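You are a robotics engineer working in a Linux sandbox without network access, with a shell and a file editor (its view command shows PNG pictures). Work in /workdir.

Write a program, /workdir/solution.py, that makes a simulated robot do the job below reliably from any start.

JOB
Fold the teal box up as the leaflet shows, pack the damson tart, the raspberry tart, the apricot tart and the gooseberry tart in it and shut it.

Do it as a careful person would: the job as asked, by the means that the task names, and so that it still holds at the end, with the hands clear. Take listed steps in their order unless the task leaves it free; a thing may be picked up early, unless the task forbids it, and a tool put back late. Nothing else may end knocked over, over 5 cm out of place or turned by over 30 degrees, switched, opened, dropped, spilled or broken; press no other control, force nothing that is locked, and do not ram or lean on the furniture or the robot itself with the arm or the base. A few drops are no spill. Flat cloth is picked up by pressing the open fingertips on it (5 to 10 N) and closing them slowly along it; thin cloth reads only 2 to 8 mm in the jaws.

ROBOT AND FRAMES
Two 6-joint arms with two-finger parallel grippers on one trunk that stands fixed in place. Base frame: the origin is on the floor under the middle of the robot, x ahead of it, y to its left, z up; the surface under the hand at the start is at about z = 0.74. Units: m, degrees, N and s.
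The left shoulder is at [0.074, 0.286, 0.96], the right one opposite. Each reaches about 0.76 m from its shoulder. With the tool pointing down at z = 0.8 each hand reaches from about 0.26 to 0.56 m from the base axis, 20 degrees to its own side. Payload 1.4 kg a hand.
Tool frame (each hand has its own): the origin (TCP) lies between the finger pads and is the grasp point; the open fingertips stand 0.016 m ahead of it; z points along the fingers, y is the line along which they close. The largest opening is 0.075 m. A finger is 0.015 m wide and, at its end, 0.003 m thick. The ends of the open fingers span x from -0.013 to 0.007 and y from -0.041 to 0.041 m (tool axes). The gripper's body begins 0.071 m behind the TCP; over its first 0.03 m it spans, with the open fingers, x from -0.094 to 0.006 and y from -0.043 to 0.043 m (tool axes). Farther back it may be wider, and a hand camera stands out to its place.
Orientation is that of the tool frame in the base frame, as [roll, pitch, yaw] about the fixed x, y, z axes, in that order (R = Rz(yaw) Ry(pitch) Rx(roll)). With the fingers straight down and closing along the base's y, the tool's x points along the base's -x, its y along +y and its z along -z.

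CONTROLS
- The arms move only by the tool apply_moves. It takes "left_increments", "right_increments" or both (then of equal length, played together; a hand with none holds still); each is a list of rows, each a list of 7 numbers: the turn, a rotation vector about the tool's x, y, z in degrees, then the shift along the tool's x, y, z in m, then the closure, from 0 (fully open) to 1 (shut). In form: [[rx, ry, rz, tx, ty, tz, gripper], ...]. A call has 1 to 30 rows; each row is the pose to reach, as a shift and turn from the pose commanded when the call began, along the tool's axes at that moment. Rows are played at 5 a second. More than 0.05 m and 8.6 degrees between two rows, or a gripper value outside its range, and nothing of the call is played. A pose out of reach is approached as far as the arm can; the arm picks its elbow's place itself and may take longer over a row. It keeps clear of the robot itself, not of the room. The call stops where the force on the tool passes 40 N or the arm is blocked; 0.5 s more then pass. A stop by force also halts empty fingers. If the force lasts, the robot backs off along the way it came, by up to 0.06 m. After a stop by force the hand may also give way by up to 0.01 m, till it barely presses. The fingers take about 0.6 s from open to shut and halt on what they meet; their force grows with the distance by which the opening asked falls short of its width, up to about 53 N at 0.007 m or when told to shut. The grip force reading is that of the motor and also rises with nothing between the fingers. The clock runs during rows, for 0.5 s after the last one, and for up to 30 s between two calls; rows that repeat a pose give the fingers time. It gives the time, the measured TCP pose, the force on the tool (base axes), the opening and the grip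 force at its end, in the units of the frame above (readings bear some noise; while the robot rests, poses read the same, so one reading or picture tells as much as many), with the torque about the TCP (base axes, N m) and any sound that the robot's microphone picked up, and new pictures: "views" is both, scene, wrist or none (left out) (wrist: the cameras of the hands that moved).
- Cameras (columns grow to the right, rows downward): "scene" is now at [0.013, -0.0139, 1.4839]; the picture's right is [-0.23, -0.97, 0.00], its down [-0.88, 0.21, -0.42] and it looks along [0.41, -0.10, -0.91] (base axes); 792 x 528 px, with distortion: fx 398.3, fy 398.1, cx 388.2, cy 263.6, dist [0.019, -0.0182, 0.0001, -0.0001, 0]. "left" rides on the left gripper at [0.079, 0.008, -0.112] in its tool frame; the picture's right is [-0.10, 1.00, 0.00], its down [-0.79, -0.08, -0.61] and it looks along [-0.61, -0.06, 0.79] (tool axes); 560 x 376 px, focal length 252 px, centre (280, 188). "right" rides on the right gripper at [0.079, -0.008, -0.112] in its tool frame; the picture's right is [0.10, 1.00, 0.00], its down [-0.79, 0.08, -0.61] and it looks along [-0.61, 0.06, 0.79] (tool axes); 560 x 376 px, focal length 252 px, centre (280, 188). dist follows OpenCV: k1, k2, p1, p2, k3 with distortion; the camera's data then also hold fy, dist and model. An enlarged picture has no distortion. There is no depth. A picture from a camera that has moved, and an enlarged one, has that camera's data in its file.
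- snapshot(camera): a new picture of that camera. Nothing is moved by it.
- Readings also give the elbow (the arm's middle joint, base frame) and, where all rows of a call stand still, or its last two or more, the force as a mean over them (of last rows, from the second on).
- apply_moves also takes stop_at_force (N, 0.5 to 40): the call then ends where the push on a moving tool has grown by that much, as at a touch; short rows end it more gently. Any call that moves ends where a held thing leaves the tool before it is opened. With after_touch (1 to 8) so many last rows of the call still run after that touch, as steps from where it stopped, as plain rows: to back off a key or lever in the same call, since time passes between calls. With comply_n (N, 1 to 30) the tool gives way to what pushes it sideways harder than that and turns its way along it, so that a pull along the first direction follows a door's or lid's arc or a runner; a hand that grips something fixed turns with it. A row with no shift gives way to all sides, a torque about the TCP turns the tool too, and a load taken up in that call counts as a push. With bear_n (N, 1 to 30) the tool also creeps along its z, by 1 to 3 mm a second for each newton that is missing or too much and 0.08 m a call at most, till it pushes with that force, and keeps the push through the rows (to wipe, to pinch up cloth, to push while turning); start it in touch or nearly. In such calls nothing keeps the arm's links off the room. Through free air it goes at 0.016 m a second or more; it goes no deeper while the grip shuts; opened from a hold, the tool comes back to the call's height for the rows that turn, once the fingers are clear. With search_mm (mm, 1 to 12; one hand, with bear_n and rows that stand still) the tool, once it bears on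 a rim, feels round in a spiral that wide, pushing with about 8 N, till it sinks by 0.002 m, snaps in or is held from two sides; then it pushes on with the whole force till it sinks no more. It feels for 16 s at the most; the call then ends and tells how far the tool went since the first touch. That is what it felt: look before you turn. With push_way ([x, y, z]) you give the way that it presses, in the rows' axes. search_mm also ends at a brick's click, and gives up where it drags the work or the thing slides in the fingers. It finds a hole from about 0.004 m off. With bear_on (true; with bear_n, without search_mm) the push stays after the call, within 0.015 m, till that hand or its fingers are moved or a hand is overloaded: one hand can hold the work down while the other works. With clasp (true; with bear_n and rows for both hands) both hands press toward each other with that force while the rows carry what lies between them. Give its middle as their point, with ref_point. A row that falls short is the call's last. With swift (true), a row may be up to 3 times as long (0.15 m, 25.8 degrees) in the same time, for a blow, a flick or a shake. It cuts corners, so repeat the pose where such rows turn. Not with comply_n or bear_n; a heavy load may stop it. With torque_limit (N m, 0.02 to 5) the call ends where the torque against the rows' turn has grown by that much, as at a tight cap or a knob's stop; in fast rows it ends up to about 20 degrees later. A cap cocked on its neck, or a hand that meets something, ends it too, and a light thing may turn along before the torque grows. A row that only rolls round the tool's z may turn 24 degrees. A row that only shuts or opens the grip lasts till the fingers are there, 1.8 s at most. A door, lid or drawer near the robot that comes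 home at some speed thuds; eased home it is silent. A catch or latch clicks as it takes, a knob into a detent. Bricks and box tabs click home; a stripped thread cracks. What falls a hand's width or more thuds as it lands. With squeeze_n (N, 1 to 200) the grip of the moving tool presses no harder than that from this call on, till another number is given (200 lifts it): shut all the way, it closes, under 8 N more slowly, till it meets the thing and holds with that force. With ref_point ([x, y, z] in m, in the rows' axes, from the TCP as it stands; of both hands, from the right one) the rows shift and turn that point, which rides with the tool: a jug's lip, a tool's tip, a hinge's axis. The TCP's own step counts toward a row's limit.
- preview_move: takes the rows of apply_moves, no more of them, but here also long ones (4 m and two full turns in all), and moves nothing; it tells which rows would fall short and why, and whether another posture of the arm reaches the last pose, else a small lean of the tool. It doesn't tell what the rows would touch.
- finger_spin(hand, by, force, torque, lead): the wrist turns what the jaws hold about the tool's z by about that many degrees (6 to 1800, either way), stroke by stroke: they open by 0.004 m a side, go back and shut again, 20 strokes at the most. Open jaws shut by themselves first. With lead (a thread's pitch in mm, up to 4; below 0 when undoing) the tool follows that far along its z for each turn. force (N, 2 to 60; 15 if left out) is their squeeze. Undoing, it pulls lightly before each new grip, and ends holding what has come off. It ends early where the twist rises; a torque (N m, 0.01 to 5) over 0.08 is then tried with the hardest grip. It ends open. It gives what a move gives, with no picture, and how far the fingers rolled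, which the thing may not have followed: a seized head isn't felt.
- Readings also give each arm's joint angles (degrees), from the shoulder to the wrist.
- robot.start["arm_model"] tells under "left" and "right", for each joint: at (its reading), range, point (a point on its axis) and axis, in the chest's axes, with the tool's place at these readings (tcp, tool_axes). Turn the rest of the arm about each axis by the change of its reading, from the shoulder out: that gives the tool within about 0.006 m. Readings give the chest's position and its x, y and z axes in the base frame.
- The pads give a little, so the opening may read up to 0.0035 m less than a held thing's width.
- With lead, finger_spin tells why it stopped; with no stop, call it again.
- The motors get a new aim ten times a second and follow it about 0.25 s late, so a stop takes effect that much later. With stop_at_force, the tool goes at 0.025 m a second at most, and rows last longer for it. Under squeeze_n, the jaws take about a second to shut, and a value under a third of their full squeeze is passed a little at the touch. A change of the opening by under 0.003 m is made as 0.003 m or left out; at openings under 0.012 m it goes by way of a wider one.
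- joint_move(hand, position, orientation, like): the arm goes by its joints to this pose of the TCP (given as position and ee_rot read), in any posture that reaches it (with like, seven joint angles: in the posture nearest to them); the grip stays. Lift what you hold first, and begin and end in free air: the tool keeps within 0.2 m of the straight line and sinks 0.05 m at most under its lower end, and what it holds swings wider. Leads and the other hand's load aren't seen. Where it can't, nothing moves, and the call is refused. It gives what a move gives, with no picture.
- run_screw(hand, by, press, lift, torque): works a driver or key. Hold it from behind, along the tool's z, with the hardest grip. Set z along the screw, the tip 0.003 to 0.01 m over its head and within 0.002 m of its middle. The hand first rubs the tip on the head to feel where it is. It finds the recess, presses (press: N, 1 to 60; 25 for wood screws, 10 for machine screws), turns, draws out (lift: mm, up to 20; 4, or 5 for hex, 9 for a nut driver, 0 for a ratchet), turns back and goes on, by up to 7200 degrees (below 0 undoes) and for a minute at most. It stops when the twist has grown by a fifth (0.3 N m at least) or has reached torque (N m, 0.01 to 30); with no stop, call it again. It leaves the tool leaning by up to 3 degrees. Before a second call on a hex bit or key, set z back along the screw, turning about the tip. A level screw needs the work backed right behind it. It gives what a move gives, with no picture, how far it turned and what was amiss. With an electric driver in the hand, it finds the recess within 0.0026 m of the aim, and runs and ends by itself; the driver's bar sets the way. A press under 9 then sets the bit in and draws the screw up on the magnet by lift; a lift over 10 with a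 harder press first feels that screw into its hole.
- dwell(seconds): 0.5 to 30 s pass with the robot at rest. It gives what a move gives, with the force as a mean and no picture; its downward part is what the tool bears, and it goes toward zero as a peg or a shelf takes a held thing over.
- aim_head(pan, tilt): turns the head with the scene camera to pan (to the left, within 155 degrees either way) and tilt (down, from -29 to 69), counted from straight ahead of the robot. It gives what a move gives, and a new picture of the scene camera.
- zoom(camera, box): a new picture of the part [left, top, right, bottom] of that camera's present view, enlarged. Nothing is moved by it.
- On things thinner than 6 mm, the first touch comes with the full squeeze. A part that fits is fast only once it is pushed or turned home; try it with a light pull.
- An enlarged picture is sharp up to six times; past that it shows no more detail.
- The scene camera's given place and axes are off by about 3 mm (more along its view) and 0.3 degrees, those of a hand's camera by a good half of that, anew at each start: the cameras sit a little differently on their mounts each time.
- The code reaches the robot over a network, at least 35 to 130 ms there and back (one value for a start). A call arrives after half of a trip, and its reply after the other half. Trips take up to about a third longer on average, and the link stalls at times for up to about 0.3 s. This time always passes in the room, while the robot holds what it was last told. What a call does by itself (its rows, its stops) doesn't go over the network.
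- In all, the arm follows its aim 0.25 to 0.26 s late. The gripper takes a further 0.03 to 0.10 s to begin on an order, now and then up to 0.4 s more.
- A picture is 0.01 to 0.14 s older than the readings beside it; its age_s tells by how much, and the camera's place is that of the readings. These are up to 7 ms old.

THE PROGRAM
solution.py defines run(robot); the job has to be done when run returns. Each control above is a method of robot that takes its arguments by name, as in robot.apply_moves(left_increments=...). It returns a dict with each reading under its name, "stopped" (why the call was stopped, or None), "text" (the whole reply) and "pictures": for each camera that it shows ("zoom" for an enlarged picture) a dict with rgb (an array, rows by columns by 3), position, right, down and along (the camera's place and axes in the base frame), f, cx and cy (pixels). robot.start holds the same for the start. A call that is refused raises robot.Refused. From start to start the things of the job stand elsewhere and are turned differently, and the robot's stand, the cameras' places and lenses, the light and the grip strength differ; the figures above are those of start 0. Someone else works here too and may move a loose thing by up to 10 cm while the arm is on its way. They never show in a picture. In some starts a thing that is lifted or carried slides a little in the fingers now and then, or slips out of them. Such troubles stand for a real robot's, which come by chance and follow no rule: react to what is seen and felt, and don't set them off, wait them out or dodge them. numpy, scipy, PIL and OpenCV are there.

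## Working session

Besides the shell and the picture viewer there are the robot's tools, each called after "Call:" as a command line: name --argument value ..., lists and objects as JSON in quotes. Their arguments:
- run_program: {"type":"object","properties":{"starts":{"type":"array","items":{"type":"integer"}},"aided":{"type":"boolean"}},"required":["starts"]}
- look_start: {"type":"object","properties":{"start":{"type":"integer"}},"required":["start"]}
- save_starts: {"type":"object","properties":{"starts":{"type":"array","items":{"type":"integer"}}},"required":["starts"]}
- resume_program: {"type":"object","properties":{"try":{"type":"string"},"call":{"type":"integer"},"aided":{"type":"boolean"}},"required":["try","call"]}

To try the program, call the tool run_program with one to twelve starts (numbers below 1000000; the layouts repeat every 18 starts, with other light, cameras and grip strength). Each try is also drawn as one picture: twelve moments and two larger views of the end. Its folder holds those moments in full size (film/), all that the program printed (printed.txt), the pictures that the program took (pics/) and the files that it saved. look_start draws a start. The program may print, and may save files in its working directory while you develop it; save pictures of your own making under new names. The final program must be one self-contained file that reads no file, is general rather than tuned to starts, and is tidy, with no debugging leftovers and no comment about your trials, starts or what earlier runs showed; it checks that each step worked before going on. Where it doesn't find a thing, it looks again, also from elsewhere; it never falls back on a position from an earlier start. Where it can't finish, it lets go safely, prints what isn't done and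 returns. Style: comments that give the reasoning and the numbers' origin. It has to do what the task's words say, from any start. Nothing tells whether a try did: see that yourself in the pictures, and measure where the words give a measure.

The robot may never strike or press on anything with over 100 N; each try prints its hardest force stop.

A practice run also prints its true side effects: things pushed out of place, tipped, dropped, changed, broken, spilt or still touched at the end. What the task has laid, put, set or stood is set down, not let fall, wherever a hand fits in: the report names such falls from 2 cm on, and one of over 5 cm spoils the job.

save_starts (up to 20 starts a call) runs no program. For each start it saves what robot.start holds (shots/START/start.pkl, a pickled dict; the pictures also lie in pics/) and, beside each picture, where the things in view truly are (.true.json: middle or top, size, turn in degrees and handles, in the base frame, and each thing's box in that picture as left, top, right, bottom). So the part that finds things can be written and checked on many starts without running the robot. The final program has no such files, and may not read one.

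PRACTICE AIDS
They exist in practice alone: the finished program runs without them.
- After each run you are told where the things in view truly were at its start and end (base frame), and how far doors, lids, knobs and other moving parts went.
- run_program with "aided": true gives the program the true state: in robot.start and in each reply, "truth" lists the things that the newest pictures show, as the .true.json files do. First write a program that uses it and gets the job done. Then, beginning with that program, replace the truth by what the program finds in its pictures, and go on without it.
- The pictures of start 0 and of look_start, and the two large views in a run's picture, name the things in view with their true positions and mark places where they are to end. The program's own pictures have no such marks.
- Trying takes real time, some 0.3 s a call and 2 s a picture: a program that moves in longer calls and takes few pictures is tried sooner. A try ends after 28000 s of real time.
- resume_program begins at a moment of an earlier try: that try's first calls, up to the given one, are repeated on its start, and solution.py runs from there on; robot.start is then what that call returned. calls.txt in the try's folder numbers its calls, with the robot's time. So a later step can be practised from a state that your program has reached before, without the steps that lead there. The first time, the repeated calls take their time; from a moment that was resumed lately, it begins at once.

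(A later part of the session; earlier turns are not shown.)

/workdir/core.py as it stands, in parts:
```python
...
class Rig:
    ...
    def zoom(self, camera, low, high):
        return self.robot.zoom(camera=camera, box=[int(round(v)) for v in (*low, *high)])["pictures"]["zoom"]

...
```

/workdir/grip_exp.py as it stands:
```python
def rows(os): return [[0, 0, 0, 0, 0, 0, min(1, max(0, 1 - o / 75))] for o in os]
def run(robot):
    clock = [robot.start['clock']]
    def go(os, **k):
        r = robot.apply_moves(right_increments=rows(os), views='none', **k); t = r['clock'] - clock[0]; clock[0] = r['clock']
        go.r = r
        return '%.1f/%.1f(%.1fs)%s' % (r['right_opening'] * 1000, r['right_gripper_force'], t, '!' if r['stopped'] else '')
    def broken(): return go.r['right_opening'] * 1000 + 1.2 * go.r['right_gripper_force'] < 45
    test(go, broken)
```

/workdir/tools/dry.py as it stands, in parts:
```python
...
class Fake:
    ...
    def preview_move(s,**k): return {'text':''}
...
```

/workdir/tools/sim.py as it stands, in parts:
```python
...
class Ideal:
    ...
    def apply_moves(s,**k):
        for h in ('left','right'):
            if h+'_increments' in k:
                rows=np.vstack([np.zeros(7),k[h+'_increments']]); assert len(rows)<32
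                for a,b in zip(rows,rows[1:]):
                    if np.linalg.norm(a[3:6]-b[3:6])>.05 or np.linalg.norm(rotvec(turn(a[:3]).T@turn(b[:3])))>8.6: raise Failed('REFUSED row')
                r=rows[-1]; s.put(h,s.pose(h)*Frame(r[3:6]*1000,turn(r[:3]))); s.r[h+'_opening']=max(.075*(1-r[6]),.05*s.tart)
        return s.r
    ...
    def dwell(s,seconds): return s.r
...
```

Call:
resume_program --try "089_start111" --call 601

```text
start 111: the program ran to its end; ended at 1646 s after 3 calls; force stops 0; side effects: sr tart raspberry is still touched; picture: runs/093_start111/film.png
truly, at the start (base frame, m): teal box middle [0.518, 0.296, 0.741], turned -12.0 degrees; damson tart middle [0.49, -0.148, 0.761], turned 27.0 degrees; raspberry tart middle [0.564, -0.11, 0.761], turned 50.0 degrees; apricot tart middle [0.449, -0.067, 0.761], turned 73.0 degrees; gooseberry tart middle [0.524, -0.029, 0.761], turned 96.0 degrees; teal box left front ear middle [0.391, 0.209, 0.741], turned to -0.0 degrees (shut 90.0, open 0.0); teal box left side middle [0.415, 0.319, 0.741], turned to 0.0 degrees (shut 90.0, open 0.0); teal box inner wall middle [0.483, 0.135, 0.741], turned to 0.0 degrees (shut 90.0, open 0.0); teal box wall top middle [0.489, 0.161, 0.741], turned to -0.0 degrees (shut 90.0, open 0.0); teal box front wall middle [0.495, 0.188, 0.741], turned to -0.0 degrees (shut 90.0, open 0.0); teal box left back ear middle [0.438, 0.426, 0.741], turned to 0.0 degrees (shut 90.0, open 0.0); teal box right front ear middle [0.597, 0.164, 0.741], turned to -0.0 degrees (shut 90.0, open 0.0); cooling board middle [0.507, -0.088, 0.746], turned 27.0 degrees; teal box back wall middle [0.541, 0.405, 0.741], turned to -0.0 degrees (shut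 90.0, open 0.0); teal box right side middle [0.621, 0.274, 0.741], turned to 0.0 degrees (shut 90.0, open 0.0)
truly, at the end (base frame, m): teal box middle [0.425, 0.113, 0.741], turned 16.0 degrees; damson tart middle [0.448, 0.155, 0.752], turned 42.0 degrees; teal box inside top [0.424, 0.115, 0.743], turned 16.0 degrees; raspberry tart middle [0.523, -0.029, 0.786], turned 44.0 degrees; apricot tart middle [0.449, -0.067, 0.761], turned 73.0 degrees; gooseberry tart middle [0.524, -0.029, 0.761], turned 96.0 degrees; cooling board middle [0.507, -0.088, 0.746], turned 27.0 degrees; teal box right front ear middle [0.498, 0.047, 0.766], turned to 89.6 degrees (shut 90.0, open 0.0); teal box wall top middle [0.447, 0.033, 0.79], turned to 83.8 degrees (shut 90.0, open 0.0); teal box front wall middle [0.448, 0.029, 0.766], turned to 89.4 degrees (shut 90.0, open 0.0); teal box inner wall middle [0.446, 0.036, 0.767], turned to 95.3 degrees (shut 90.0, open 0.0); teal box left front ear middle [0.397, 0.019, 0.766], turned to 89.6 degrees (shut 90.0, open 0.0); teal box right side middle [0.504, 0.135, 0.766], turned to 89.3 degrees (shut 90.0, open 0.0); teal box left side middle [0.346, 0.091, 0.766], turned to 89.9 degrees (shut 90.0, open 0.0); teal box right back ear middle [0.455, 0.209, 0.766], turned to 87.3 degrees (shut 90.0, open 0.0); teal box left back ear middle [0.35, 0.18, 0.766], turned to 87.0 degrees (shut 90.0, open 0.0)
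truly, parts that move: teal box left front ear turns from 90 (shut) to 0 (open) degrees: -0 at the start, -0.4 to 148 on the way, 89.6 at the end; teal box left side turns from 90 (shut) to 0 (open) degrees: 0 at the start, 0 to 131.8 on the way, 89.9 at the end; teal box inner wall turns from 90 (shut) to 0 (open) degrees: 0 at the start, 0 to 106.1 on the way, 95.3 at the end; teal box wall top turns from 90 (shut) to 0 (open) degrees: -0 at the start, -0 to 97.2 on the way, 83.8 at the end; teal box front wall turns from 90 (shut) to 0 (open) degrees: -0 at the start, -0 to 90.9 on the way, 89.4 at the end; teal box left back ear turns from 90 (shut) to 0 (open) degrees: 0 at the start, -1.1 to 149.1 on the way, 87 at the end; teal box right front ear turns from 90 (shut) to 0 (open) degrees: -0 at the start, -0 to 146.4 on the way, 89.6 at the end; teal box back wall turns from 90 (shut) to 0 (open) degrees: -0 at the start, -1.6 to 77.7 on the way, 28.5 at the end
stopped in row 6 (right hand): the held thing left the tool; the commanded pose is now the measured one 0.0418 6.0 [0.5251, -0.034, 0.7946] 303]
right joints allow a turn about the tool's z of: [100.0, -140.0]
chest position: [-0.0, -0.0, 0.96]
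chest axes: [[1.0, 0.0, 0.0], [0.0, 1.0, 0.0], [0.0, 0.0, 1.0]]
head pan, tilt: [9.9, 60.0]
stopped in row 6 (right hand): the held thing left the tool; the commanded pose is now the measured one
0.0418 5.7
0.0418 6.7
```

Call:
resume_program --try "088_start91" --call 523

```text
start 91: the program ran to its end; ended at 1317 s after 3 calls; force stops 0; side effects: sr tart apricot is still touched; picture: runs/094_start91/film.png
truly, at the start (base frame, m): teal box middle [0.476, 0.154, 0.741], turned -13.0 degrees; damson tart middle [0.311, -0.085, 0.761], turned -101.0 degrees; teal box inside top [0.476, 0.156, 0.743], turned -13.0 degrees; raspberry tart middle [0.295, -0.167, 0.761], turned -78.0 degrees; apricot tart middle [0.4, -0.103, 0.761], turned -55.0 degrees; gooseberry tart middle [0.383, -0.185, 0.761], turned -32.0 degrees; cooling board middle [0.347, -0.135, 0.746], turned -101.0 degrees; teal box inner wall middle [0.44, -0.007, 0.741], turned to 0.0 degrees (shut 90.0, open 0.0); teal box wall top middle [0.445, 0.019, 0.741], turned to -0.0 degrees (shut 90.0, open 0.0); teal box left side middle [0.373, 0.177, 0.741], turned to 0.0 degrees (shut 90.0, open 0.0); teal box left front ear middle [0.348, 0.067, 0.741], turned to -0.0 degrees (shut 90.0, open 0.0); teal box front wall middle [0.451, 0.046, 0.741], turned to -0.0 degrees (shut 90.0, open 0.0); teal box left back ear middle [0.397, 0.285, 0.741], turned to 0.0 degrees (shut 90.0, open 0.0); teal box right front ear middle [0.554, 0.021, 0.741], turned to -0.0 degrees (shut 90.0, open 0.0); teal box back wall middle [0.5, 0.262, 0.741], turned to -0.0 degrees (shut 90.0, open 0.0); teal box left lid wing middle [0.43, 0.389, 0.741], turned to 0.0 degrees (shut 90.0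, open 0.0)
truly, at the end (base frame, m): teal box middle [0.424, 0.139, 0.741], turned 15.0 degrees; damson tart middle [0.452, 0.181, 0.752], turned -146.0 degrees; teal box inside top [0.424, 0.141, 0.743], turned 15.0 degrees; raspberry tart middle [0.468, 0.114, 0.752], turned -138.0 degrees; apricot tart middle [0.382, 0.164, 0.809], turned -29.0 degrees; gooseberry tart middle [0.368, -0.159, 0.761], turned -32.0 degrees; teal box left back ear middle [0.35, 0.207, 0.766], turned to 87.6 degrees (shut 90.0, open 0.0); teal box left side middle [0.345, 0.119, 0.766], turned to 89.6 degrees (shut 90.0, open 0.0); teal box back wall middle [0.397, 0.244, 0.753], turned to 28.1 degrees (shut 90.0, open 0.0); teal box right back ear middle [0.456, 0.234, 0.765], turned to 87.9 degrees (shut 90.0, open 0.0); teal box wall top middle [0.445, 0.058, 0.79], turned to 84.8 degrees (shut 90.0, open 0.0); teal box left front ear middle [0.395, 0.045, 0.766], turned to 89.6 degrees (shut 90.0, open 0.0); teal box inner wall middle [0.444, 0.062, 0.766], turned to 94.3 degrees (shut 90.0, open 0.0); teal box right side middle [0.503, 0.16, 0.766], turned to 90.4 degrees (shut 90.0, open 0.0); teal box front wall middle [0.446, 0.055, 0.766], turned to 89.4 degrees (shut 90.0, open 0.0); teal box right front ear middle [0.496, 0.071, 0.765], turned to 89.6 degrees (shut 90.0, open 0.0)
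truly, parts that move: teal box inner wall turns from 90 (shut) to 0 (open) degrees: 0 at the start, 0 to 104.8 on the way, 94.3 at the end; teal box wall top turns from 90 (shut) to 0 (open) degrees: -0 at the start, -0 to 97.2 on the way, 84.8 at the end; teal box left side turns from 90 (shut) to 0 (open) degrees: 0 at the start, 0 to 132.5 on the way, 89.6 at the end; teal box left front ear turns from 90 (shut) to 0 (open) degrees: -0 at the start, -0.2 to 149.6 on the way, 89.6 at the end; teal box front wall turns from 90 (shut) to 0 (open) degrees: -0 at the start, -0 to 91.2 on the way, 89.4 at the end; teal box left back ear turns from 90 (shut) to 0 (open) degrees: 0 at the start, -0.2 to 150.1 on the way, 87.6 at the end; teal box right front ear turns from 90 (shut) to 0 (open) degrees: -0 at the start, -1.5 to 148.1 on the way, 89.6 at the end; teal box back wall turns from 90 (shut) to 0 (open) degrees: -0 at the start, -1.1 to 78 on the way, 28.1 at the end
stopped in row 15 (right hand): the held thing left the tool; the commanded pose is now the measured one 0.0421 4.8 [0.386, 0.1531, 0.8234] ht joints allow a turn about the tool's z of: [110.0, -130.0]
chest position: [0.0001, 0.0001, 0.9601]
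chest axes: [[1.0, 0.0, 0.0], [0.0, 1.0, 0.0], [0.0, 0.0, 1.0]]
head pan, tilt: [10.0, 60.1]
stopped in row 15 (right hand): the held thing left the tool; the commanded pose is now the measured one
0.0421 4.4
0.0421 4.6
```

```bash
cd /workdir && cat > solution.py <<'P'
def rows(os, d=0): return [[0, 0, 0, 0, 0, d, min(1, max(0, 1 - o / 75))] for o in os]
def run(robot):
    r = robot.preview_move(right_increments=rows([75])); print(list(r)[:12])
    poll = (lambda: robot.preview_move(right_increments=rows([75]))) if 'right_opening' in r else (lambda: robot.zoom(camera='right', box=[0, 0, 560, 376]))
    if 'right_opening' not in poll(): return print('no readings')
    sign = 1
    for sq, o in ((1, 42), (2, 42), (3, 42), (3, 45)):
        robot.apply_moves(right_increments=rows([75] * 2), views='none', squeeze_n=sq); sign = -sign
        r = robot.apply_moves(right_increments=rows([o], sign * 0.0015), views='none'); t0 = r['clock']; s = ''
        for i in range(22):
            s += ' %.1f:%.1f/%.1f' % (r['clock'] - t0, r['right_opening'] * 1000, r['right_gripper_force']); r = poll()
        print(sq, o, s)
P
```

```text
(no output)
```

Call:
resume_program --try "089_start116" --call 499

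```text
start 116: the program ran to its end; ended at 1289 s after 2 calls; force stops 0; side effects: none; picture: runs/095_start116/film.png
truly, at the start (base frame, m): teal box middle [0.388, 0.035, 0.741], turned -2.0 degrees; damson tart middle [0.526, -0.325, 0.761], turned -32.0 degrees; teal box inside top [0.388, 0.037, 0.743], turned -2.0 degrees; raspberry tart middle [0.598, -0.369, 0.761], turned -9.0 degrees; apricot tart middle [0.574, -0.248, 0.761], turned 14.0 degrees; gooseberry tart middle [0.645, -0.293, 0.761], turned 37.0 degrees; teal box left side middle [0.282, 0.039, 0.741], turned to 0.0 degrees (shut 90.0, open 0.0); teal box left back ear middle [0.286, 0.149, 0.741], turned to 0.0 degrees (shut 90.0, open 0.0); teal box left front ear middle [0.278, -0.074, 0.741], turned to -0.0 degrees (shut 90.0, open 0.0); teal box back wall middle [0.391, 0.146, 0.741], turned to -0.0 degrees (shut 90.0, open 0.0); teal box front wall middle [0.384, -0.076, 0.741], turned to -0.0 degrees (shut 90.0, open 0.0); teal box wall top middle [0.383, -0.103, 0.741], turned to -0.0 degrees (shut 90.0, open 0.0); teal box left lid wing middle [0.3, 0.258, 0.741], turned to 0.0 degrees (shut 90.0, open 0.0); teal box inner wall middle [0.382, -0.13, 0.741], turned to 0.0 degrees (shut 90.0, open 0.0); teal box right side middle [0.493, 0.031, 0.741], turned to 0.0 degrees (shut 90.0, open 0.0); teal box lid middle [0.395, 0.251, 0.741], turned to 0.0 degrees (shut 90.0, open 0.0)
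truly, at the end (base frame, m): teal box middle [0.422, 0.138, 0.741], turned 14.0 degrees; damson tart middle [0.526, -0.325, 0.761], turned -32.0 degrees; teal box inside top [0.422, 0.139, 0.743], turned 14.0 degrees; raspberry tart middle [0.598, -0.369, 0.761], turned -9.0 degrees; apricot tart middle [0.574, -0.248, 0.761], turned 14.0 degrees; gooseberry tart middle [0.645, -0.293, 0.761], turned 37.0 degrees; cooling board middle [0.586, -0.309, 0.746], turned -32.0 degrees; teal box lid flap middle [0.357, 0.401, 0.858], turned to 71.6 degrees (shut 90.0, open 0.0); teal box front wall middle [0.444, 0.054, 0.766], turned to 89.4 degrees (shut 90.0, open 0.0); teal box wall top middle [0.443, 0.057, 0.79], turned to 84.9 degrees (shut 90.0, open 0.0); teal box inner wall middle [0.442, 0.06, 0.766], turned to 94.2 degrees (shut 90.0, open 0.0); teal box left lid wing middle [0.299, 0.309, 0.82], turned to 85.4 degrees (shut 90.0, open 0.0); teal box lid middle [0.373, 0.333, 0.802], turned to -1.3 degrees (shut 90.0, open 0.0); teal box right lid wing middle [0.451, 0.347, 0.82], turned to 86.3 degrees (shut 90.0, open 0.0)
truly, parts that move: teal box left side turns from 90 (shut) to 0 (open) degrees: 0 at the start, 0 to 0 on the way, 0 at the end; teal box left back ear turns from 90 (shut) to 0 (open) degrees: 0 at the start, 0 to 0 on the way, 0 at the end; teal box left front ear turns from 90 (shut) to 0 (open) degrees: -0 at the start, -0 to -0 on the way, -0 at the end; teal box back wall turns from 90 (shut) to 0 (open) degrees: -0 at the start, -0 to -0 on the way, -0 at the end; teal box front wall turns from 90 (shut) to 0 (open) degrees: -0 at the start, -0 to 89.4 on the way, 89.4 at the end; teal box wall top turns from 90 (shut) to 0 (open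) degrees: -0 at the start, -0 to 84.9 on the way, 84.9 at the end; teal box left lid wing turns from 90 (shut) to 0 (open) degrees: 0 at the start, 0 to 85.4 on the way, 85.4 at the end; teal box inner wall turns from 90 (shut) to 0 (open) degrees: 0 at the start, 0 to 94.2 on the way, 94.2 at the end
['stopped', 'text', 'every row is in reach', 'pictures']
no readings
```

```bash
cd /workdir && cat > solution.py <<'P'
import numpy as np
def rows(os, d=0): return [[0, 0, 0, 0, 0, d, float(min(1, max(0, 1 - o / 75)))] for o in os]
def run(robot):
    def go(os, d=0, **k):
        r = robot.apply_moves(right_increments=rows(os, d), views='none', **k); return r['right_opening'] * 1000, r['right_gripper_force']
    for sq, o in ((1, 42), (2, 42), (3, 42), (1, 46.5), (3, 46.5)):
        S, E = [], []
        for o0 in np.linspace(50.5, 62, 30):
            go([68, o0], 0, squeeze_n=sq); go([o0], -0.0015)
            S.append(go([o], 0.0015)); E.append(go([o] * 3))
            if E[-1][0] + 1.2 * E[-1][1] < 45: print('BROKEN', sq, o0); break
        print(sq, o, ' '.join('%.1f/%.0f' % s for s in S)); print('   end', ' '.join('%.0f' % e[0] for e in E))
        if E[-1][0] + 1.2 * E[-1][1] < 45: return
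P
```

```text
(no output)
```

Call:
resume_program --try "089_start116" --call 499

```text
start 116: the program ran to its end; ended at 1508 s after 176 calls; force stops 0; side effects: sr tart damson is still touched; picture: runs/096_start116/film.png
truly, at the start (base frame, m): teal box middle [0.388, 0.035, 0.741], turned -2.0 degrees; damson tart middle [0.526, -0.325, 0.761], turned -32.0 degrees; teal box inside top [0.388, 0.037, 0.743], turned -2.0 degrees; raspberry tart middle [0.598, -0.369, 0.761], turned -9.0 degrees; apricot tart middle [0.574, -0.248, 0.761], turned 14.0 degrees; gooseberry tart middle [0.645, -0.293, 0.761], turned 37.0 degrees; teal box left side middle [0.282, 0.039, 0.741], turned to 0.0 degrees (shut 90.0, open 0.0); teal box left back ear middle [0.286, 0.149, 0.741], turned to 0.0 degrees (shut 90.0, open 0.0); teal box left front ear middle [0.278, -0.074, 0.741], turned to -0.0 degrees (shut 90.0, open 0.0); teal box back wall middle [0.391, 0.146, 0.741], turned to -0.0 degrees (shut 90.0, open 0.0); teal box front wall middle [0.384, -0.076, 0.741], turned to -0.0 degrees (shut 90.0, open 0.0); teal box wall top middle [0.383, -0.103, 0.741], turned to -0.0 degrees (shut 90.0, open 0.0); teal box left lid wing middle [0.3, 0.258, 0.741], turned to 0.0 degrees (shut 90.0, open 0.0); teal box inner wall middle [0.382, -0.13, 0.741], turned to 0.0 degrees (shut 90.0, open 0.0); teal box right side middle [0.493, 0.031, 0.741], turned to 0.0 degrees (shut 90.0, open 0.0); teal box lid middle [0.395, 0.251, 0.741], turned to 0.0 degrees (shut 90.0, open 0.0)
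truly, at the end (base frame, m): teal box middle [0.422, 0.138, 0.741], turned 14.0 degrees; damson tart middle [0.542, -0.32, 0.762], turned -26.0 degrees; teal box inside top [0.422, 0.139, 0.743], turned 14.0 degrees; raspberry tart middle [0.598, -0.369, 0.761], turned -9.0 degrees; apricot tart middle [0.574, -0.248, 0.761], turned 14.0 degrees; gooseberry tart middle [0.645, -0.293, 0.761], turned 37.0 degrees; cooling board middle [0.586, -0.309, 0.746], turned -32.0 degrees; teal box lid flap middle [0.357, 0.401, 0.858], turned to 71.6 degrees (shut 90.0, open 0.0); teal box front wall middle [0.444, 0.054, 0.766], turned to 89.4 degrees (shut 90.0, open 0.0); teal box wall top middle [0.443, 0.057, 0.79], turned to 84.9 degrees (shut 90.0, open 0.0); teal box inner wall middle [0.442, 0.06, 0.766], turned to 94.2 degrees (shut 90.0, open 0.0); teal box left lid wing middle [0.299, 0.309, 0.82], turned to 85.4 degrees (shut 90.0, open 0.0); teal box lid middle [0.373, 0.333, 0.802], turned to -1.3 degrees (shut 90.0, open 0.0); teal box right lid wing middle [0.451, 0.347, 0.82], turned to 86.3 degrees (shut 90.0, open 0.0)
truly, parts that move: teal box left side turns from 90 (shut) to 0 (open) degrees: 0 at the start, 0 to 0 on the way, 0 at the end; teal box left back ear turns from 90 (shut) to 0 (open) degrees: 0 at the start, 0 to 0 on the way, 0 at the end; teal box left front ear turns from 90 (shut) to 0 (open) degrees: -0 at the start, -0 to -0 on the way, -0 at the end; teal box back wall turns from 90 (shut) to 0 (open) degrees: -0 at the start, -0 to -0 on the way, -0 at the end; teal box front wall turns from 90 (shut) to 0 (open) degrees: -0 at the start, -0 to 89.4 on the way, 89.4 at the end; teal box wall top turns from 90 (shut) to 0 (open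) degrees: -0 at the start, -0 to 84.9 on the way, 84.9 at the end; teal box left lid wing turns from 90 (shut) to 0 (open) degrees: 0 at the start, 0 to 85.4 on the way, 85.4 at the end; teal box inner wall turns from 90 (shut) to 0 (open) degrees: 0 at the start, 0 to 94.2 on the way, 94.2 at the end
1 42 46.7/1 49.0/1 47.9/1 45.2/2 45.1/2 49.3/1 46.4/6 49.5/0 48.6/1 48.8/1 49.0/1 50.0/1 48.6/0 49.3/0 49.0/2 49.1/1 49.1/0 50.2/0 49.6/1 48.8/17 50.0/6 49.0/1 50.2/5 49.0/0 50.0/5 50.2/4 52.7/0 50.0/1 49.5/2 52.4/0
   end 47 49 48 45 45 44 44 48 49 44 44 43 44 44 44 44 44 46 44 45 44 45 43 44 48 45 45 45 44 44
BROKEN 2 55.6551724137931
2 42 46.7/2 46.4/1 45.2/2 46.7/1 45.2/2 49.3/0 45.2/3 45.7/2 45.2/2 48.6/11 49.6/1 47.4/1 47.8/10 47.3/8
   end 42 46 45 47 45 46 45 46 45 46 46 44 42 41
```

```bash
cd /workdir && cat grip_exp.py > solution.py; cat >> solution.py <<'P'
import numpy as np, collections
def test(go, broken):
    rnd = np.random.default_rng(0)
    for sq, n, os in ((2, 150, [60, 53, 49, 45.5, 42, 42]), (3, 60, [60, 53, 49, 45.5, 42, 42]), (4, 60, [60, 53, 49, 45.5, 42, 42])):
        s = []
        for i in range(n):
            go([70], squeeze_n=sq)
            go(list(np.array(os) + np.r_[rnd.uniform(-1, 1) * np.ones(4), 0, 0]) + [42] * 12); s.append((go.r['right_opening'] * 1000, go.r['right_gripper_force'], bool(go.r['stopped'])))
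            if broken(): print('BROKEN', sq, i, s[-1]); break
        s = np.array(s); print(sq, sorted(collections.Counter(s[:, 0].round().astype(int).tolist()).items()), 'stops', s[:, 2].sum(), 'F', s[:, 1].min(), s[:, 1].max(), 'sum', np.percentile(s[:, 0] + 1.2 * s[:, 1], (0, 5, 50, 100)).round(1))
        if broken(): return
P
python3 - <<'P'
for r in ('089_start114',):
    L=[l.split() for l in open('/workdir/runs/%s/calls.txt'%r) if l[0].isdigit()]
    print('  ',' '.join('%s%s:%.1f'%(L[j][0],L[j][3][0],float(L[j][1])-float(L[j-1][1])) for j in range(95,330) if L[j][3][0] not in 'j'))
P
```

```text
   96z:0.1 97z:0.2 99z:0.1 100z:0.2 101a:8.4 102z:0.1 103a:2.4 104a:2.4 105a:2.4 106a:2.4 107a:2.5 108a:2.4 109a:2.6 110a:1.6 111a:5.6 112a:3.0 113a:2.0 114a:1.6 115a:6.4 117z:0.1 118z:0.3 119a:11.0 120z:0.1 121a:2.6 122a:2.6 123a:2.6 124a:2.6 125a:2.8 126a:2.8 127a:2.8 128a:1.6 129a:5.6 130a:2.4 131a:1.8 132a:1.6 133a:6.3 135z:0.1 136z:0.3 137a:11.7 138a:3.2 139z:0.1 140a:1.4 141a:2.9 142a:2.7 143a:2.8 144a:2.9 145a:2.8 146a:3.0 147a:1.8 148a:4.2 149a:2.3 150a:2.3 151a:1.7 152a:6.6 153a:2.0 156z:0.1 157z:0.3 158a:11.3 159a:2.6 160z:0.1 161a:2.2 162a:2.8 163a:2.8 164a:2.8 165a:2.8 166a:2.8 167a:3.1 168a:1.7 169a:4.6 170a:2.5 171a:1.7 172a:1.7 173a:6.7 174a:2.0 177z:0.1 178z:0.2 179a:11.2 180a:2.4 181z:0.1 182a:2.8 183a:2.8 184a:2.9 185a:1.6 186a:5.5 187a:2.6 188a:1.8 189a:1.6 190a:6.7 191a:1.8 193z:0.1 194z:0.2 195a:11.1 196a:4.4 197z:0.1 198a:1.3 199a:1.8 200a:2.0 201a:1.8 202a:0.8 203a:1.4 204a:1.6 205a:6.7 206a:2.0 208z:0.1 209z:0.2 210a:12.0 211a:3.8 212z:0.1 213a:1.7 214a:1.9 215a:1.8 216a:2.1 217a:0.8 218a:1.3 219a:1.7 220a:6.6 221a:2.0 223z:0.1 224z:0.2 225a:11.5 226a:2.8 227z:0.1 228a:1.7 229a:1.4 230a:1.8 231a:1.8 232a:0.8 233a:1.3 234a:1.7 235a:6.6 236a:2.0 238z:0.1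 239z:0.2 240a:11.8 241a:2.6 242z:0.1 243a:1.7 244a:1.8 245a:1.8 246a:2.2 247a:0.8 248a:1.3 249a:1.7 250a:6.6 251a:1.8 253z:0.1 254z:0.2 255a:11.9 256a:2.5 257z:0.1 258a:1.2 259a:1.8 260a:1.9 261a:2.3 262a:0.8 263a:1.4 264a:1.6 265a:6.7 266a:1.6 268z:0.0 269z:0.3 270a:11.8 271a:2.1 272z:0.1 273a:1.3 274a:1.7 275a:2.3 276a:2.8 277d:7.6 278a:2.2 279a:1.2 280a:1.0 281a:6.6 282a:2.1 284z:0.1 285z:0.2 286a:11.3 287a:1.6 288z:0.1 289a:1.7 290a:1.2 291a:2.3 292a:4.6 293a:0.8 294a:1.2 295a:1.0 296a:6.8 297a:5.0 299z:0.1 300z:0.2 301a:14.2 302a:5.4 303z:0.1 304a:1.6 305a:2.1 306a:1.8 307a:3.6 308d:7.6 309a:2.2 310a:1.4 311a:1.0 312a:6.7 313a:3.0 315z:0.1 316z:0.2 317a:11.0 318z:0.1 319a:2.4 320a:1.6 321a:5.6 322a:2.6 323a:2.4 324a:1.8 325a:6.3 327z:0.0 328z:0.3 329a:10.8 330z:0.1
```

Call:
resume_program --try "089_start116" --call 499

```text
start 116: the program ran to its end; ended at 1465 s after 60 calls; force stops 0; side effects: sr tart damson broken; sr tart damson is still touched; picture: runs/097_start116/film.png
truly, at the start (base frame, m): teal box middle [0.388, 0.035, 0.741], turned -2.0 degrees; damson tart middle [0.526, -0.325, 0.761], turned -32.0 degrees; teal box inside top [0.388, 0.037, 0.743], turned -2.0 degrees; raspberry tart middle [0.598, -0.369, 0.761], turned -9.0 degrees; apricot tart middle [0.574, -0.248, 0.761], turned 14.0 degrees; gooseberry tart middle [0.645, -0.293, 0.761], turned 37.0 degrees; teal box left side middle [0.282, 0.039, 0.741], turned to 0.0 degrees (shut 90.0, open 0.0); teal box left back ear middle [0.286, 0.149, 0.741], turned to 0.0 degrees (shut 90.0, open 0.0); teal box left front ear middle [0.278, -0.074, 0.741], turned to -0.0 degrees (shut 90.0, open 0.0); teal box back wall middle [0.391, 0.146,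 0.741], turned to -0.0 degrees (shut 90.0, open 0.0); teal box front wall middle [0.384, -0.076, 0.741], turned to -0.0 degrees (shut 90.0, open 0.0); teal box wall top middle [0.383, -0.103, 0.741], turned to -0.0 degrees (shut 90.0, open 0.0); teal box left lid wing middle [0.3, 0.258, 0.741], turned to 0.0 degrees (shut 90.0, open 0.0); teal box inner wall middle [0.382, -0.13, 0.741], turned to 0.0 degrees (shut 90.0, open 0.0); teal box right side middle [0.493, 0.031, 0.741], turned to 0.0 degrees (shut 90.0, open 0.0); teal box lid middle [0.395, 0.251, 0.741], turned to 0.0 degrees (shut 90.0, open 0.0)
truly, at the end (base frame, m): teal box middle [0.422, 0.138, 0.741], turned 14.0 degrees; damson tart middle [0.526, -0.323, 0.761], turned -33.0 degrees; teal box inside top [0.422, 0.139, 0.743], turned 14.0 degrees; raspberry tart middle [0.597, -0.369, 0.761], turned -9.0 degrees; apricot tart middle [0.574, -0.248, 0.761], turned 14.0 degrees; gooseberry tart middle [0.645, -0.293, 0.761], turned 37.0 degrees; cooling board middle [0.586, -0.309, 0.746], turned -32.0 degrees; teal box lid flap middle [0.357, 0.401, 0.858], turned to 71.6 degrees (shut 90.0, open 0.0); teal box front wall middle [0.444, 0.054, 0.766], turned to 89.4 degrees (shut 90.0, open 0.0); teal box wall top middle [0.443, 0.057, 0.79], turned to 84.9 degrees (shut 90.0, open 0.0); teal box inner wall middle [0.442, 0.06, 0.766], turned to 94.2 degrees (shut 90.0, open 0.0); teal box left lid wing middle [0.299, 0.309, 0.82], turned to 85.4 degrees (shut 90.0, open 0.0); teal box lid middle [0.373, 0.333, 0.802], turned to -1.3 degrees (shut 90.0, open 0.0); teal box right lid wing middle [0.451, 0.347, 0.82], turned to 86.3 degrees (shut 90.0, open 0.0)
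truly, parts that move: teal box left side turns from 90 (shut) to 0 (open) degrees: 0 at the start, 0 to 0 on the way, 0 at the end; teal box left back ear turns from 90 (shut) to 0 (open) degrees: 0 at the start, 0 to 0 on the way, 0 at the end; teal box left front ear turns from 90 (shut) to 0 (open) degrees: -0 at the start, -0 to -0 on the way, -0 at the end; teal box back wall turns from 90 (shut) to 0 (open) degrees: -0 at the start, -0 to -0 on the way, -0 at the end; teal box front wall turns from 90 (shut) to 0 (open) degrees: -0 at the start, -0 to 89.4 on the way, 89.4 at the end; teal box wall top turns from 90 (shut) to 0 (open) degrees: -0 at the start, -0 to 84.9 on the way, 84.9 at the end; teal box left lid wing turns from 90 (shut) to 0 (open) degrees: 0 at the start, 0 to 85.4 on the way, 85.4 at the end; teal box inner wall turns from 90 (shut) to 0 (open) degrees: 0 at the start, 0 to 94.2 on the way, 94.2 at the end
BROKEN 2 29 (41.8, 0.1, True)
2 [(42, 1), (44, 20), (45, 1), (46, 7), (47, 1)] stops 1.0 F 0.1 3.4 sum [41.9 46.9 47.6 49.2]
```

```bash
cd /workdir && python3 -c "
import numpy as np
r=np.random.default_rng(0); print([round(r.uniform(-1,1),2) for i in range(30)])"; grep -l "broken" -r runs/*/printed.txt | head; grep -n "squeeze_n" keep/*.py keep/*/steps.py | grep -i "pick\|down" | cut -c1-160
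```

```text
[0.27, -0.46, -0.92, -0.97, 0.63, 0.83, 0.21, 0.46, 0.09, 0.87, 0.63, -0.99, 0.71, -0.93, 0.46, -0.65, 0.73, 0.08, -0.4, -0.15, -0.94, -0.75, 0.34, 0.29, 0.23, -0.23, 0.99, 0.96, 0.37, 0.3]
keep/steps_074.py:325:        self.rig.move(arm, down + down[-1:], step=6, squeeze_n=15)
keep/steps_074.py:394:        self.reach(arm, [pick] * 2, step=10, squeeze_n=3)
keep/steps_074.py:423:        self.reach(right, down + down[-1:], step=8, squeeze_n=8)
keep/steps_ramp.py:323:        self.rig.move(arm, down + down[-1:], step=6, squeeze_n=15)
keep/steps_ramp.py:392:        self.reach(arm, [pick] * 2, step=10, squeeze_n=3)
keep/steps_ramp.py:407:        self.reach(right, down + down[-1:], step=8, squeeze_n=8)
keep/c11/steps.py:360:        self.rig.move(arm, down + down[-1:], step=6, squeeze_n=15)
keep/c11/steps.py:437:        self.reach(arm, [pick] * 2, step=10, squeeze_n=3)
keep/c11/steps.py:466:        self.reach(right, down + down[-1:], step=8, squeeze_n=8)
keep/c13/steps.py:370:        self.rig.move(arm, down + down[-1:], step=6, squeeze_n=15)
keep/c13/steps.py:447:        self.reach(arm, [pick] * 2, step=10, squeeze_n=3)
keep/c13/steps.py:476:        self.reach(right, down + down[-1:], step=8, squeeze_n=8)
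keep/final1/steps.py:371:        self.rig.move(arm, down + down[-1:], step=6, squeeze_n=15)
keep/final1/steps.py:447:        self.reach(arm, [pick] * 2, step=10, squeeze_n=3)
keep/final1/steps.py:475:        self.reach(right, down + down[-1:], step=8, squeeze_n=8)
keep/final2/steps.py:371:        self.rig.move(arm, down + down[-1:], step=6, squeeze_n=15)
keep/final2/steps.py:447:        self.reach(arm, [pick] * 2, step=10, squeeze_n=4)
keep/final2/steps.py:475:        self.reach(right, down + down[-1:], step=8, squeeze_n=8)
```

```bash
cd /workdir && cat grip_exp.py > solution.py; cat >> solution.py <<'P'
import numpy as np, collections
TESTS = ((200, 100, [52.3, 49.2, 46.1, 43]), (200, 30, [51.3, 48.2, 45.1, 42]), (200, 25, [52.3, 49.2, 43]), (200, 25, [52.3, 47.2, 43]), (200, 25, [52.3, 46.2, 43]), (200, 25, [52.3, 45.2, 42]))
def test(go, broken):
    rnd = np.random.default_rng(0)
    for sq, n, os in TESTS:
        s = []
        for i in range(n):
            go([60], squeeze_n=sq); j = rnd.uniform(-.3, .3); row = []
            for o in os: go([o + j]); row += [go.r['right_opening'] * 1000 - j, go.r['right_gripper_force']]
            s.append(row)
            if broken(): print('BROKEN', sq, i, np.round(s[-1], 1)); break
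        s = np.array(s); print(sq, os, s.mean(0).round(1), s.std(0).round(1), 'max F', s[:, 1::2].max(0))
        if broken(): return
P
```

```text
(no output)
```

Call:
resume_program --try "089_start116" --call 499

```text
start 116: the program ran to its end; ended at 1299 s after 10 calls; force stops 0; side effects: sr tart damson is still touched; picture: runs/098_start116/film.png
truly, at the start (base frame, m): teal box middle [0.388, 0.035, 0.741], turned -2.0 degrees; damson tart middle [0.526, -0.325, 0.761], turned -32.0 degrees; teal box inside top [0.388, 0.037, 0.743], turned -2.0 degrees; raspberry tart middle [0.598, -0.369, 0.761], turned -9.0 degrees; apricot tart middle [0.574, -0.248, 0.761], turned 14.0 degrees; gooseberry tart middle [0.645, -0.293, 0.761], turned 37.0 degrees; teal box left side middle [0.282, 0.039, 0.741], turned to 0.0 degrees (shut 90.0, open 0.0); teal box left back ear middle [0.286, 0.149, 0.741], turned to 0.0 degrees (shut 90.0, open 0.0); teal box left front ear middle [0.278, -0.074, 0.741], turned to -0.0 degrees (shut 90.0, open 0.0); teal box back wall middle [0.391, 0.146, 0.741], turned to -0.0 degrees (shut 90.0, open 0.0); teal box front wall middle [0.384, -0.076, 0.741], turned to -0.0 degrees (shut 90.0, open 0.0); teal box wall top middle [0.383, -0.103, 0.741], turned to -0.0 degrees (shut 90.0, open 0.0); teal box left lid wing middle [0.3, 0.258, 0.741], turned to 0.0 degrees (shut 90.0, open 0.0); teal box inner wall middle [0.382, -0.13, 0.741], turned to 0.0 degrees (shut 90.0, open 0.0); teal box right side middle [0.493, 0.031, 0.741], turned to 0.0 degrees (shut 90.0, open 0.0); teal box lid middle [0.395, 0.251, 0.741], turned to 0.0 degrees (shut 90.0, open 0.0)
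truly, at the end (base frame, m): teal box middle [0.422, 0.138, 0.741], turned 14.0 degrees; damson tart middle [0.526, -0.323, 0.761], turned -33.0 degrees; teal box inside top [0.422, 0.139, 0.743], turned 14.0 degrees; raspberry tart middle [0.598, -0.369, 0.761], turned -9.0 degrees; apricot tart middle [0.574, -0.248, 0.761], turned 14.0 degrees; gooseberry tart middle [0.645, -0.293, 0.761], turned 37.0 degrees; cooling board middle [0.586, -0.309, 0.746], turned -32.0 degrees; teal box lid flap middle [0.357, 0.401, 0.858], turned to 71.6 degrees (shut 90.0, open 0.0); teal box front wall middle [0.444, 0.054, 0.766], turned to 89.4 degrees (shut 90.0, open 0.0); teal box wall top middle [0.443, 0.057, 0.79], turned to 84.9 degrees (shut 90.0, open 0.0); teal box inner wall middle [0.442, 0.06, 0.766], turned to 94.2 degrees (shut 90.0, open 0.0); teal box left lid wing middle [0.299, 0.309, 0.82], turned to 85.4 degrees (shut 90.0, open 0.0); teal box lid middle [0.373, 0.333, 0.802], turned to -1.3 degrees (shut 90.0, open 0.0); teal box right lid wing middle [0.451, 0.347, 0.82], turned to 86.3 degrees (shut 90.0, open 0.0)
truly, parts that move: teal box left side turns from 90 (shut) to 0 (open) degrees: 0 at the start, 0 to 0 on the way, 0 at the end; teal box left back ear turns from 90 (shut) to 0 (open) degrees: 0 at the start, 0 to 0 on the way, 0 at the end; teal box left front ear turns from 90 (shut) to 0 (open) degrees: -0 at the start, -0 to -0 on the way, -0 at the end; teal box back wall turns from 90 (shut) to 0 (open) degrees: -0 at the start, -0 to -0 on the way, -0 at the end; teal box front wall turns from 90 (shut) to 0 (open) degrees: -0 at the start, -0 to 89.4 on the way, 89.4 at the end; teal box wall top turns from 90 (shut) to 0 (open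) degrees: -0 at the start, -0 to 84.9 on the way, 84.9 at the end; teal box left lid wing turns from 90 (shut) to 0 (open) degrees: 0 at the start, 0 to 85.4 on the way, 85.4 at the end; teal box inner wall turns from 90 (shut) to 0 (open) degrees: 0 at the start, 0 to 94.2 on the way, 94.2 at the end
BROKEN 200 1 [52.1  0.  49.2  0.9 46.3  0.7 41.8  2.6]
200 [52.3, 49.2, 46.1, 43] [52.   0.  49.1  0.7 45.8  1.2 42.4  3.2] [0.2 0.  0.2 0.2 0.5 0.6 0.5 0.6] max F [0.  0.9 1.8 3.8]
```

```bash
cd /workdir && python3 - <<'P'
s=open('grip_exp.py').read()
s=s.replace("    def broken(): return go.r['right_opening'] * 1000 + 1.2 * go.r['right_gripper_force'] < 45\n",
"""    def width(r): return r['right_opening'] * 1000 + 1.6 * r['right_gripper_force']
    def broken(): return width(go.r) < 46 and sum(width(robot.dwell(seconds=.5)) for _ in range(5)) / 5 < 45.6
""")
old=open('grip_exp.py').read(); open('grip_exp.py','w').write(s)
t=open('solution.py').read().replace(old,s); open('solution.py','w').write(t)
P
```

```text
(no output)
```

Call:
resume_program --try "089_start116" --call 499

```text
start 116: the program ran to its end; ended at 1326 s after 35 calls; force stops 0; side effects: sr tart damson broken; sr tart damson is still touched; picture: runs/099_start116/film.png
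truly, at the start (base frame, m): teal box middle [0.388, 0.035, 0.741], turned -2.0 degrees; damson tart middle [0.526, -0.325, 0.761], turned -32.0 degrees; teal box inside top [0.388, 0.037, 0.743], turned -2.0 degrees; raspberry tart middle [0.598, -0.369, 0.761], turned -9.0 degrees; apricot tart middle [0.574, -0.248, 0.761], turned 14.0 degrees; gooseberry tart middle [0.645, -0.293, 0.761], turned 37.0 degrees; teal box left side middle [0.282, 0.039, 0.741], turned to 0.0 degrees (shut 90.0, open 0.0); teal box left back ear middle [0.286, 0.149, 0.741], turned to 0.0 degrees (shut 90.0, open 0.0); teal box left front ear middle [0.278, -0.074, 0.741], turned to -0.0 degrees (shut 90.0, open 0.0); teal box back wall middle [0.391, 0.146, 0.741], turned to -0.0 degrees (shut 90.0, open 0.0); teal box front wall middle [0.384, -0.076, 0.741], turned to -0.0 degrees (shut 90.0, open 0.0); teal box wall top middle [0.383, -0.103, 0.741], turned to -0.0 degrees (shut 90.0, open 0.0); teal box left lid wing middle [0.3, 0.258, 0.741], turned to 0.0 degrees (shut 90.0, open 0.0); teal box inner wall middle [0.382, -0.13, 0.741], turned to 0.0 degrees (shut 90.0, open 0.0); teal box right side middle [0.493, 0.031, 0.741], turned to 0.0 degrees (shut 90.0, open 0.0); teal box lid middle [0.395, 0.251, 0.741], turned to 0.0 degrees (shut 90.0, open 0.0)
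truly, at the end (base frame, m): teal box middle [0.422, 0.138, 0.741], turned 14.0 degrees; damson tart middle [0.526, -0.323, 0.761], turned -33.0 degrees; teal box inside top [0.422, 0.139, 0.743], turned 14.0 degrees; raspberry tart middle [0.598, -0.369, 0.761], turned -9.0 degrees; apricot tart middle [0.574, -0.248, 0.761], turned 14.0 degrees; gooseberry tart middle [0.645, -0.293, 0.761], turned 37.0 degrees; cooling board middle [0.586, -0.309, 0.746], turned -32.0 degrees; teal box lid flap middle [0.357, 0.401, 0.858], turned to 71.6 degrees (shut 90.0, open 0.0); teal box front wall middle [0.444, 0.054, 0.766], turned to 89.4 degrees (shut 90.0, open 0.0); teal box wall top middle [0.443, 0.057, 0.79], turned to 84.9 degrees (shut 90.0, open 0.0); teal box inner wall middle [0.442, 0.06, 0.766], turned to 94.2 degrees (shut 90.0, open 0.0); teal box left lid wing middle [0.299, 0.309, 0.82], turned to 85.4 degrees (shut 90.0, open 0.0); teal box lid middle [0.373, 0.333, 0.802], turned to -1.3 degrees (shut 90.0, open 0.0); teal box right lid wing middle [0.451, 0.347, 0.82], turned to 86.3 degrees (shut 90.0, open 0.0)
truly, parts that move: teal box left side turns from 90 (shut) to 0 (open) degrees: 0 at the start, 0 to 0 on the way, 0 at the end; teal box left back ear turns from 90 (shut) to 0 (open) degrees: 0 at the start, 0 to 0 on the way, 0 at the end; teal box left front ear turns from 90 (shut) to 0 (open) degrees: -0 at the start, -0 to -0 on the way, -0 at the end; teal box back wall turns from 90 (shut) to 0 (open) degrees: -0 at the start, -0 to -0 on the way, -0 at the end; teal box front wall turns from 90 (shut) to 0 (open) degrees: -0 at the start, -0 to 89.4 on the way, 89.4 at the end; teal box wall top turns from 90 (shut) to 0 (open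) degrees: -0 at the start, -0 to 84.9 on the way, 84.9 at the end; teal box left lid wing turns from 90 (shut) to 0 (open) degrees: 0 at the start, 0 to 85.4 on the way, 85.4 at the end; teal box inner wall turns from 90 (shut) to 0 (open) degrees: 0 at the start, 0 to 94.2 on the way, 94.2 at the end
BROKEN 200 3 [52.3  0.  49.3  0.1 46.4  0.  42.   2. ]
200 [52.3, 49.2, 46.1, 43] [52.1  0.  49.2  0.4 46.2  1.  42.5  2.6] [0.2 0.  0.2 0.4 0.5 0.7 0.6 0.8] max F [0.  1.1 1.8 3.8]
```

```bash
cd /workdir && cat > solution.py <<'P'
import numpy as np, collections
def rows(os, d=0): return [[0, 0, 0, 0, 0, d, float(min(1, max(0, 1 - o / 75)))] for o in os]
TESTS = ((2, 150, [46]), (3, 80, [45]), (7, 60, [46]), (2, 60, [44]), (200, 30, [46]))
def run(robot):
    rnd = np.random.default_rng(0)
    def go(os, d=0, **k):
        r = robot.apply_moves(right_increments=rows(os, d), views='none', **k); return r['right_opening'] * 1000, r['right_gripper_force'], bool(r['stopped'])
    for sq, n, os in TESTS:
        s = []
        for i in range(n):
            go([rnd.uniform(58, 64)], squeeze_n=sq)
            s.append(go(os + os[-1:] * 4))
            if len(s) > 5 and np.mean([x[1] for x in s[-6:]]) < 0.45: print('BROKEN', sq, i, [np.round(x[:2], 1).tolist() for x in s[-9:]]); break
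        b = i < n - 1
        s = np.array(s); print(sq, os, sorted(collections.Counter(s[:, 0].round().astype(int).tolist()).items()), 'stops', s[:, 2].sum(), 'F', np.percentile(s[:, 1], (0, 10, 50, 90, 100)).round(1))
        if b: return
P
```

```text
(no output)
```

Call:
resume_program --try "089_start116" --call 499

```text
start 116: the program ran to its end; ended at 2126 s after 558 calls; force stops 0; side effects: sr tart damson broken; sr tart damson is still touched; picture: runs/100_start116/film.png
truly, at the start (base frame, m): teal box middle [0.388, 0.035, 0.741], turned -2.0 degrees; damson tart middle [0.526, -0.325, 0.761], turned -32.0 degrees; teal box inside top [0.388, 0.037, 0.743], turned -2.0 degrees; raspberry tart middle [0.598, -0.369, 0.761], turned -9.0 degrees; apricot tart middle [0.574, -0.248, 0.761], turned 14.0 degrees; gooseberry tart middle [0.645, -0.293, 0.761], turned 37.0 degrees; teal box left side middle [0.282, 0.039, 0.741], turned to 0.0 degrees (shut 90.0, open 0.0); teal box left back ear middle [0.286, 0.149, 0.741], turned to 0.0 degrees (shut 90.0, open 0.0); teal box left front ear middle [0.278, -0.074, 0.741], turned to -0.0 degrees (shut 90.0, open 0.0); teal box back wall middle [0.391, 0.146, 0.741], turned to -0.0 degrees (shut 90.0, open 0.0); teal box front wall middle [0.384, -0.076, 0.741], turned to -0.0 degrees (shut 90.0, open 0.0); teal box wall top middle [0.383, -0.103, 0.741], turned to -0.0 degrees (shut 90.0, open 0.0); teal box left lid wing middle [0.3, 0.258, 0.741], turned to 0.0 degrees (shut 90.0, open 0.0); teal box inner wall middle [0.382, -0.13, 0.741], turned to 0.0 degrees (shut 90.0, open 0.0); teal box right side middle [0.493, 0.031, 0.741], turned to 0.0 degrees (shut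 90.0, open 0.0); teal box lid middle [0.395, 0.251, 0.741], turned to 0.0 degrees (shut 90.0, open 0.0)
truly, at the end (base frame, m): teal box middle [0.422, 0.138, 0.741], turned 14.0 degrees; damson tart middle [0.526, -0.324, 0.761], turned -35.0 degrees; teal box inside top [0.422, 0.139, 0.743], turned 14.0 degrees; raspberry tart middle [0.597, -0.369, 0.761], turned -9.0 degrees; apricot tart middle [0.574, -0.248, 0.761], turned 14.0 degrees; gooseberry tart middle [0.645, -0.293, 0.761], turned 37.0 degrees; cooling board middle [0.586, -0.309, 0.746], turned -32.0 degrees; teal box lid flap middle [0.357, 0.401, 0.858], turned to 71.6 degrees (shut 90.0, open 0.0); teal box front wall middle [0.444, 0.054, 0.766], turned to 89.4 degrees (shut 90.0, open 0.0); teal box wall top middle [0.443, 0.057, 0.79], turned to 84.9 degrees (shut 90.0, open 0.0); teal box inner wall middle [0.442, 0.06, 0.766], turned to 94.2 degrees (shut 90.0, open 0.0); teal box left lid wing middle [0.299, 0.309, 0.82], turned to 85.4 degrees (shut 90.0, open 0.0); teal box lid middle [0.373, 0.333, 0.802], turned to -1.3 degrees (shut 90.0, open 0.0); teal box right lid wing middle [0.451, 0.347, 0.82], turned to 86.3 degrees (shut 90.0, open 0.0)
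truly, parts that move: teal box left side turns from 90 (shut) to 0 (open) degrees: 0 at the start, 0 to 0 on the way, 0 at the end; teal box left back ear turns from 90 (shut) to 0 (open) degrees: 0 at the start, 0 to 0 on the way, 0 at the end; teal box left front ear turns from 90 (shut) to 0 (open) degrees: -0 at the start, -0 to -0 on the way, -0 at the end; teal box back wall turns from 90 (shut) to 0 (open) degrees: -0 at the start, -0 to -0 on the way, -0 at the end; teal box front wall turns from 90 (shut) to 0 (open) degrees: -0 at the start, -0 to 89.4 on the way, 89.4 at the end; teal box wall top turns from 90 (shut) to 0 (open) degrees: -0 at the start, -0 to 84.9 on the way, 84.9 at the end; teal box left lid wing turns from 90 (shut) to 0 (open) degrees: 0 at the start, 0 to 85.4 on the way, 85.4 at the end; teal box inner wall turns from 90 (shut) to 0 (open) degrees: 0 at the start, 0 to 94.2 on the way, 94.2 at the end
2 [46] [(38, 3), (39, 3), (41, 1), (42, 1), (43, 25), (44, 25), (45, 29), (46, 63)] stops 124.0 F [0.  0.6 1.2 3.  9.5]
3 [45] [(38, 2), (42, 14), (43, 12), (44, 30), (45, 22)] stops 67.0 F [0.1 0.6 1.4 3.  7.8]
BROKEN 7 48 [[44.9, 0.5], [45.1, 0.9], [44.4, 1.6], [46.9, 0.1], [44.4, 0.7], [45.9, 0.5], [45.1, 0.3], [46.2, 0.5], [47.1, 0.1]]
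7 [46] [(44, 14), (45, 12), (46, 15), (47, 8)] stops 5.0 F [0.  0.1 0.7 1.3 9. ]
```

```bash
cd /workdir && cat > grip_exp.py <<'P'
import numpy as np, collections
def rows(os, d=0): return [[0, 0, 0, 0, 0, d, float(min(1, max(0, 1 - o / 75)))] for o in os]
def run(robot):
    rnd = np.random.default_rng(SEED)
    def go(os, d=0, **k):
        r = robot.apply_moves(right_increments=rows(os, d), views='none', **k); return r['right_opening'] * 1000, r['right_gripper_force'], bool(r['stopped'])
    def size(): return [t.get('size') for t in robot.zoom(camera='right', box=[0, 0, 560, 376]).get('truth', []) if t['name'].startswith('damson')]
    print(size())
    for sq, n, os in TESTS:
        s = []
        for i in range(n):
            go([rnd.uniform(66, 75)], squeeze_n=sq)
            s.append(go(os + os[-1:] * 8))
            if len(s) > 2 and np.mean([x[0] + 1.45 * min(x[1], 3) for x in s[-3:]]) < 45: print('BROKEN', sq, i, [np.round(x[:2], 1).tolist() for x in s[-6:]]); break
        b = i < n - 1
        s = np.array(s); print(sq, os, sorted(collections.Counter(s[:, 0].round().astype(int).tolist()).items()), 'stops', s[:, 2].sum(), 'F', np.percentile(s[:, 1], (0, 10, 50, 90, 100)).round(1))
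        w = s[:, 0] + 1.45 * s[:, 1]; print('  w', ' '.join('%.1f' % np.median(w[k:k + 10]) for k in range(0, len(w), 10)), size())
        if b: return
P
(echo "SEED=0; TESTS=((1,200,[0]),(2,150,[0]),(3,150,[0]))"; cat grip_exp.py) > solution.py
```

```text
(no output)
```

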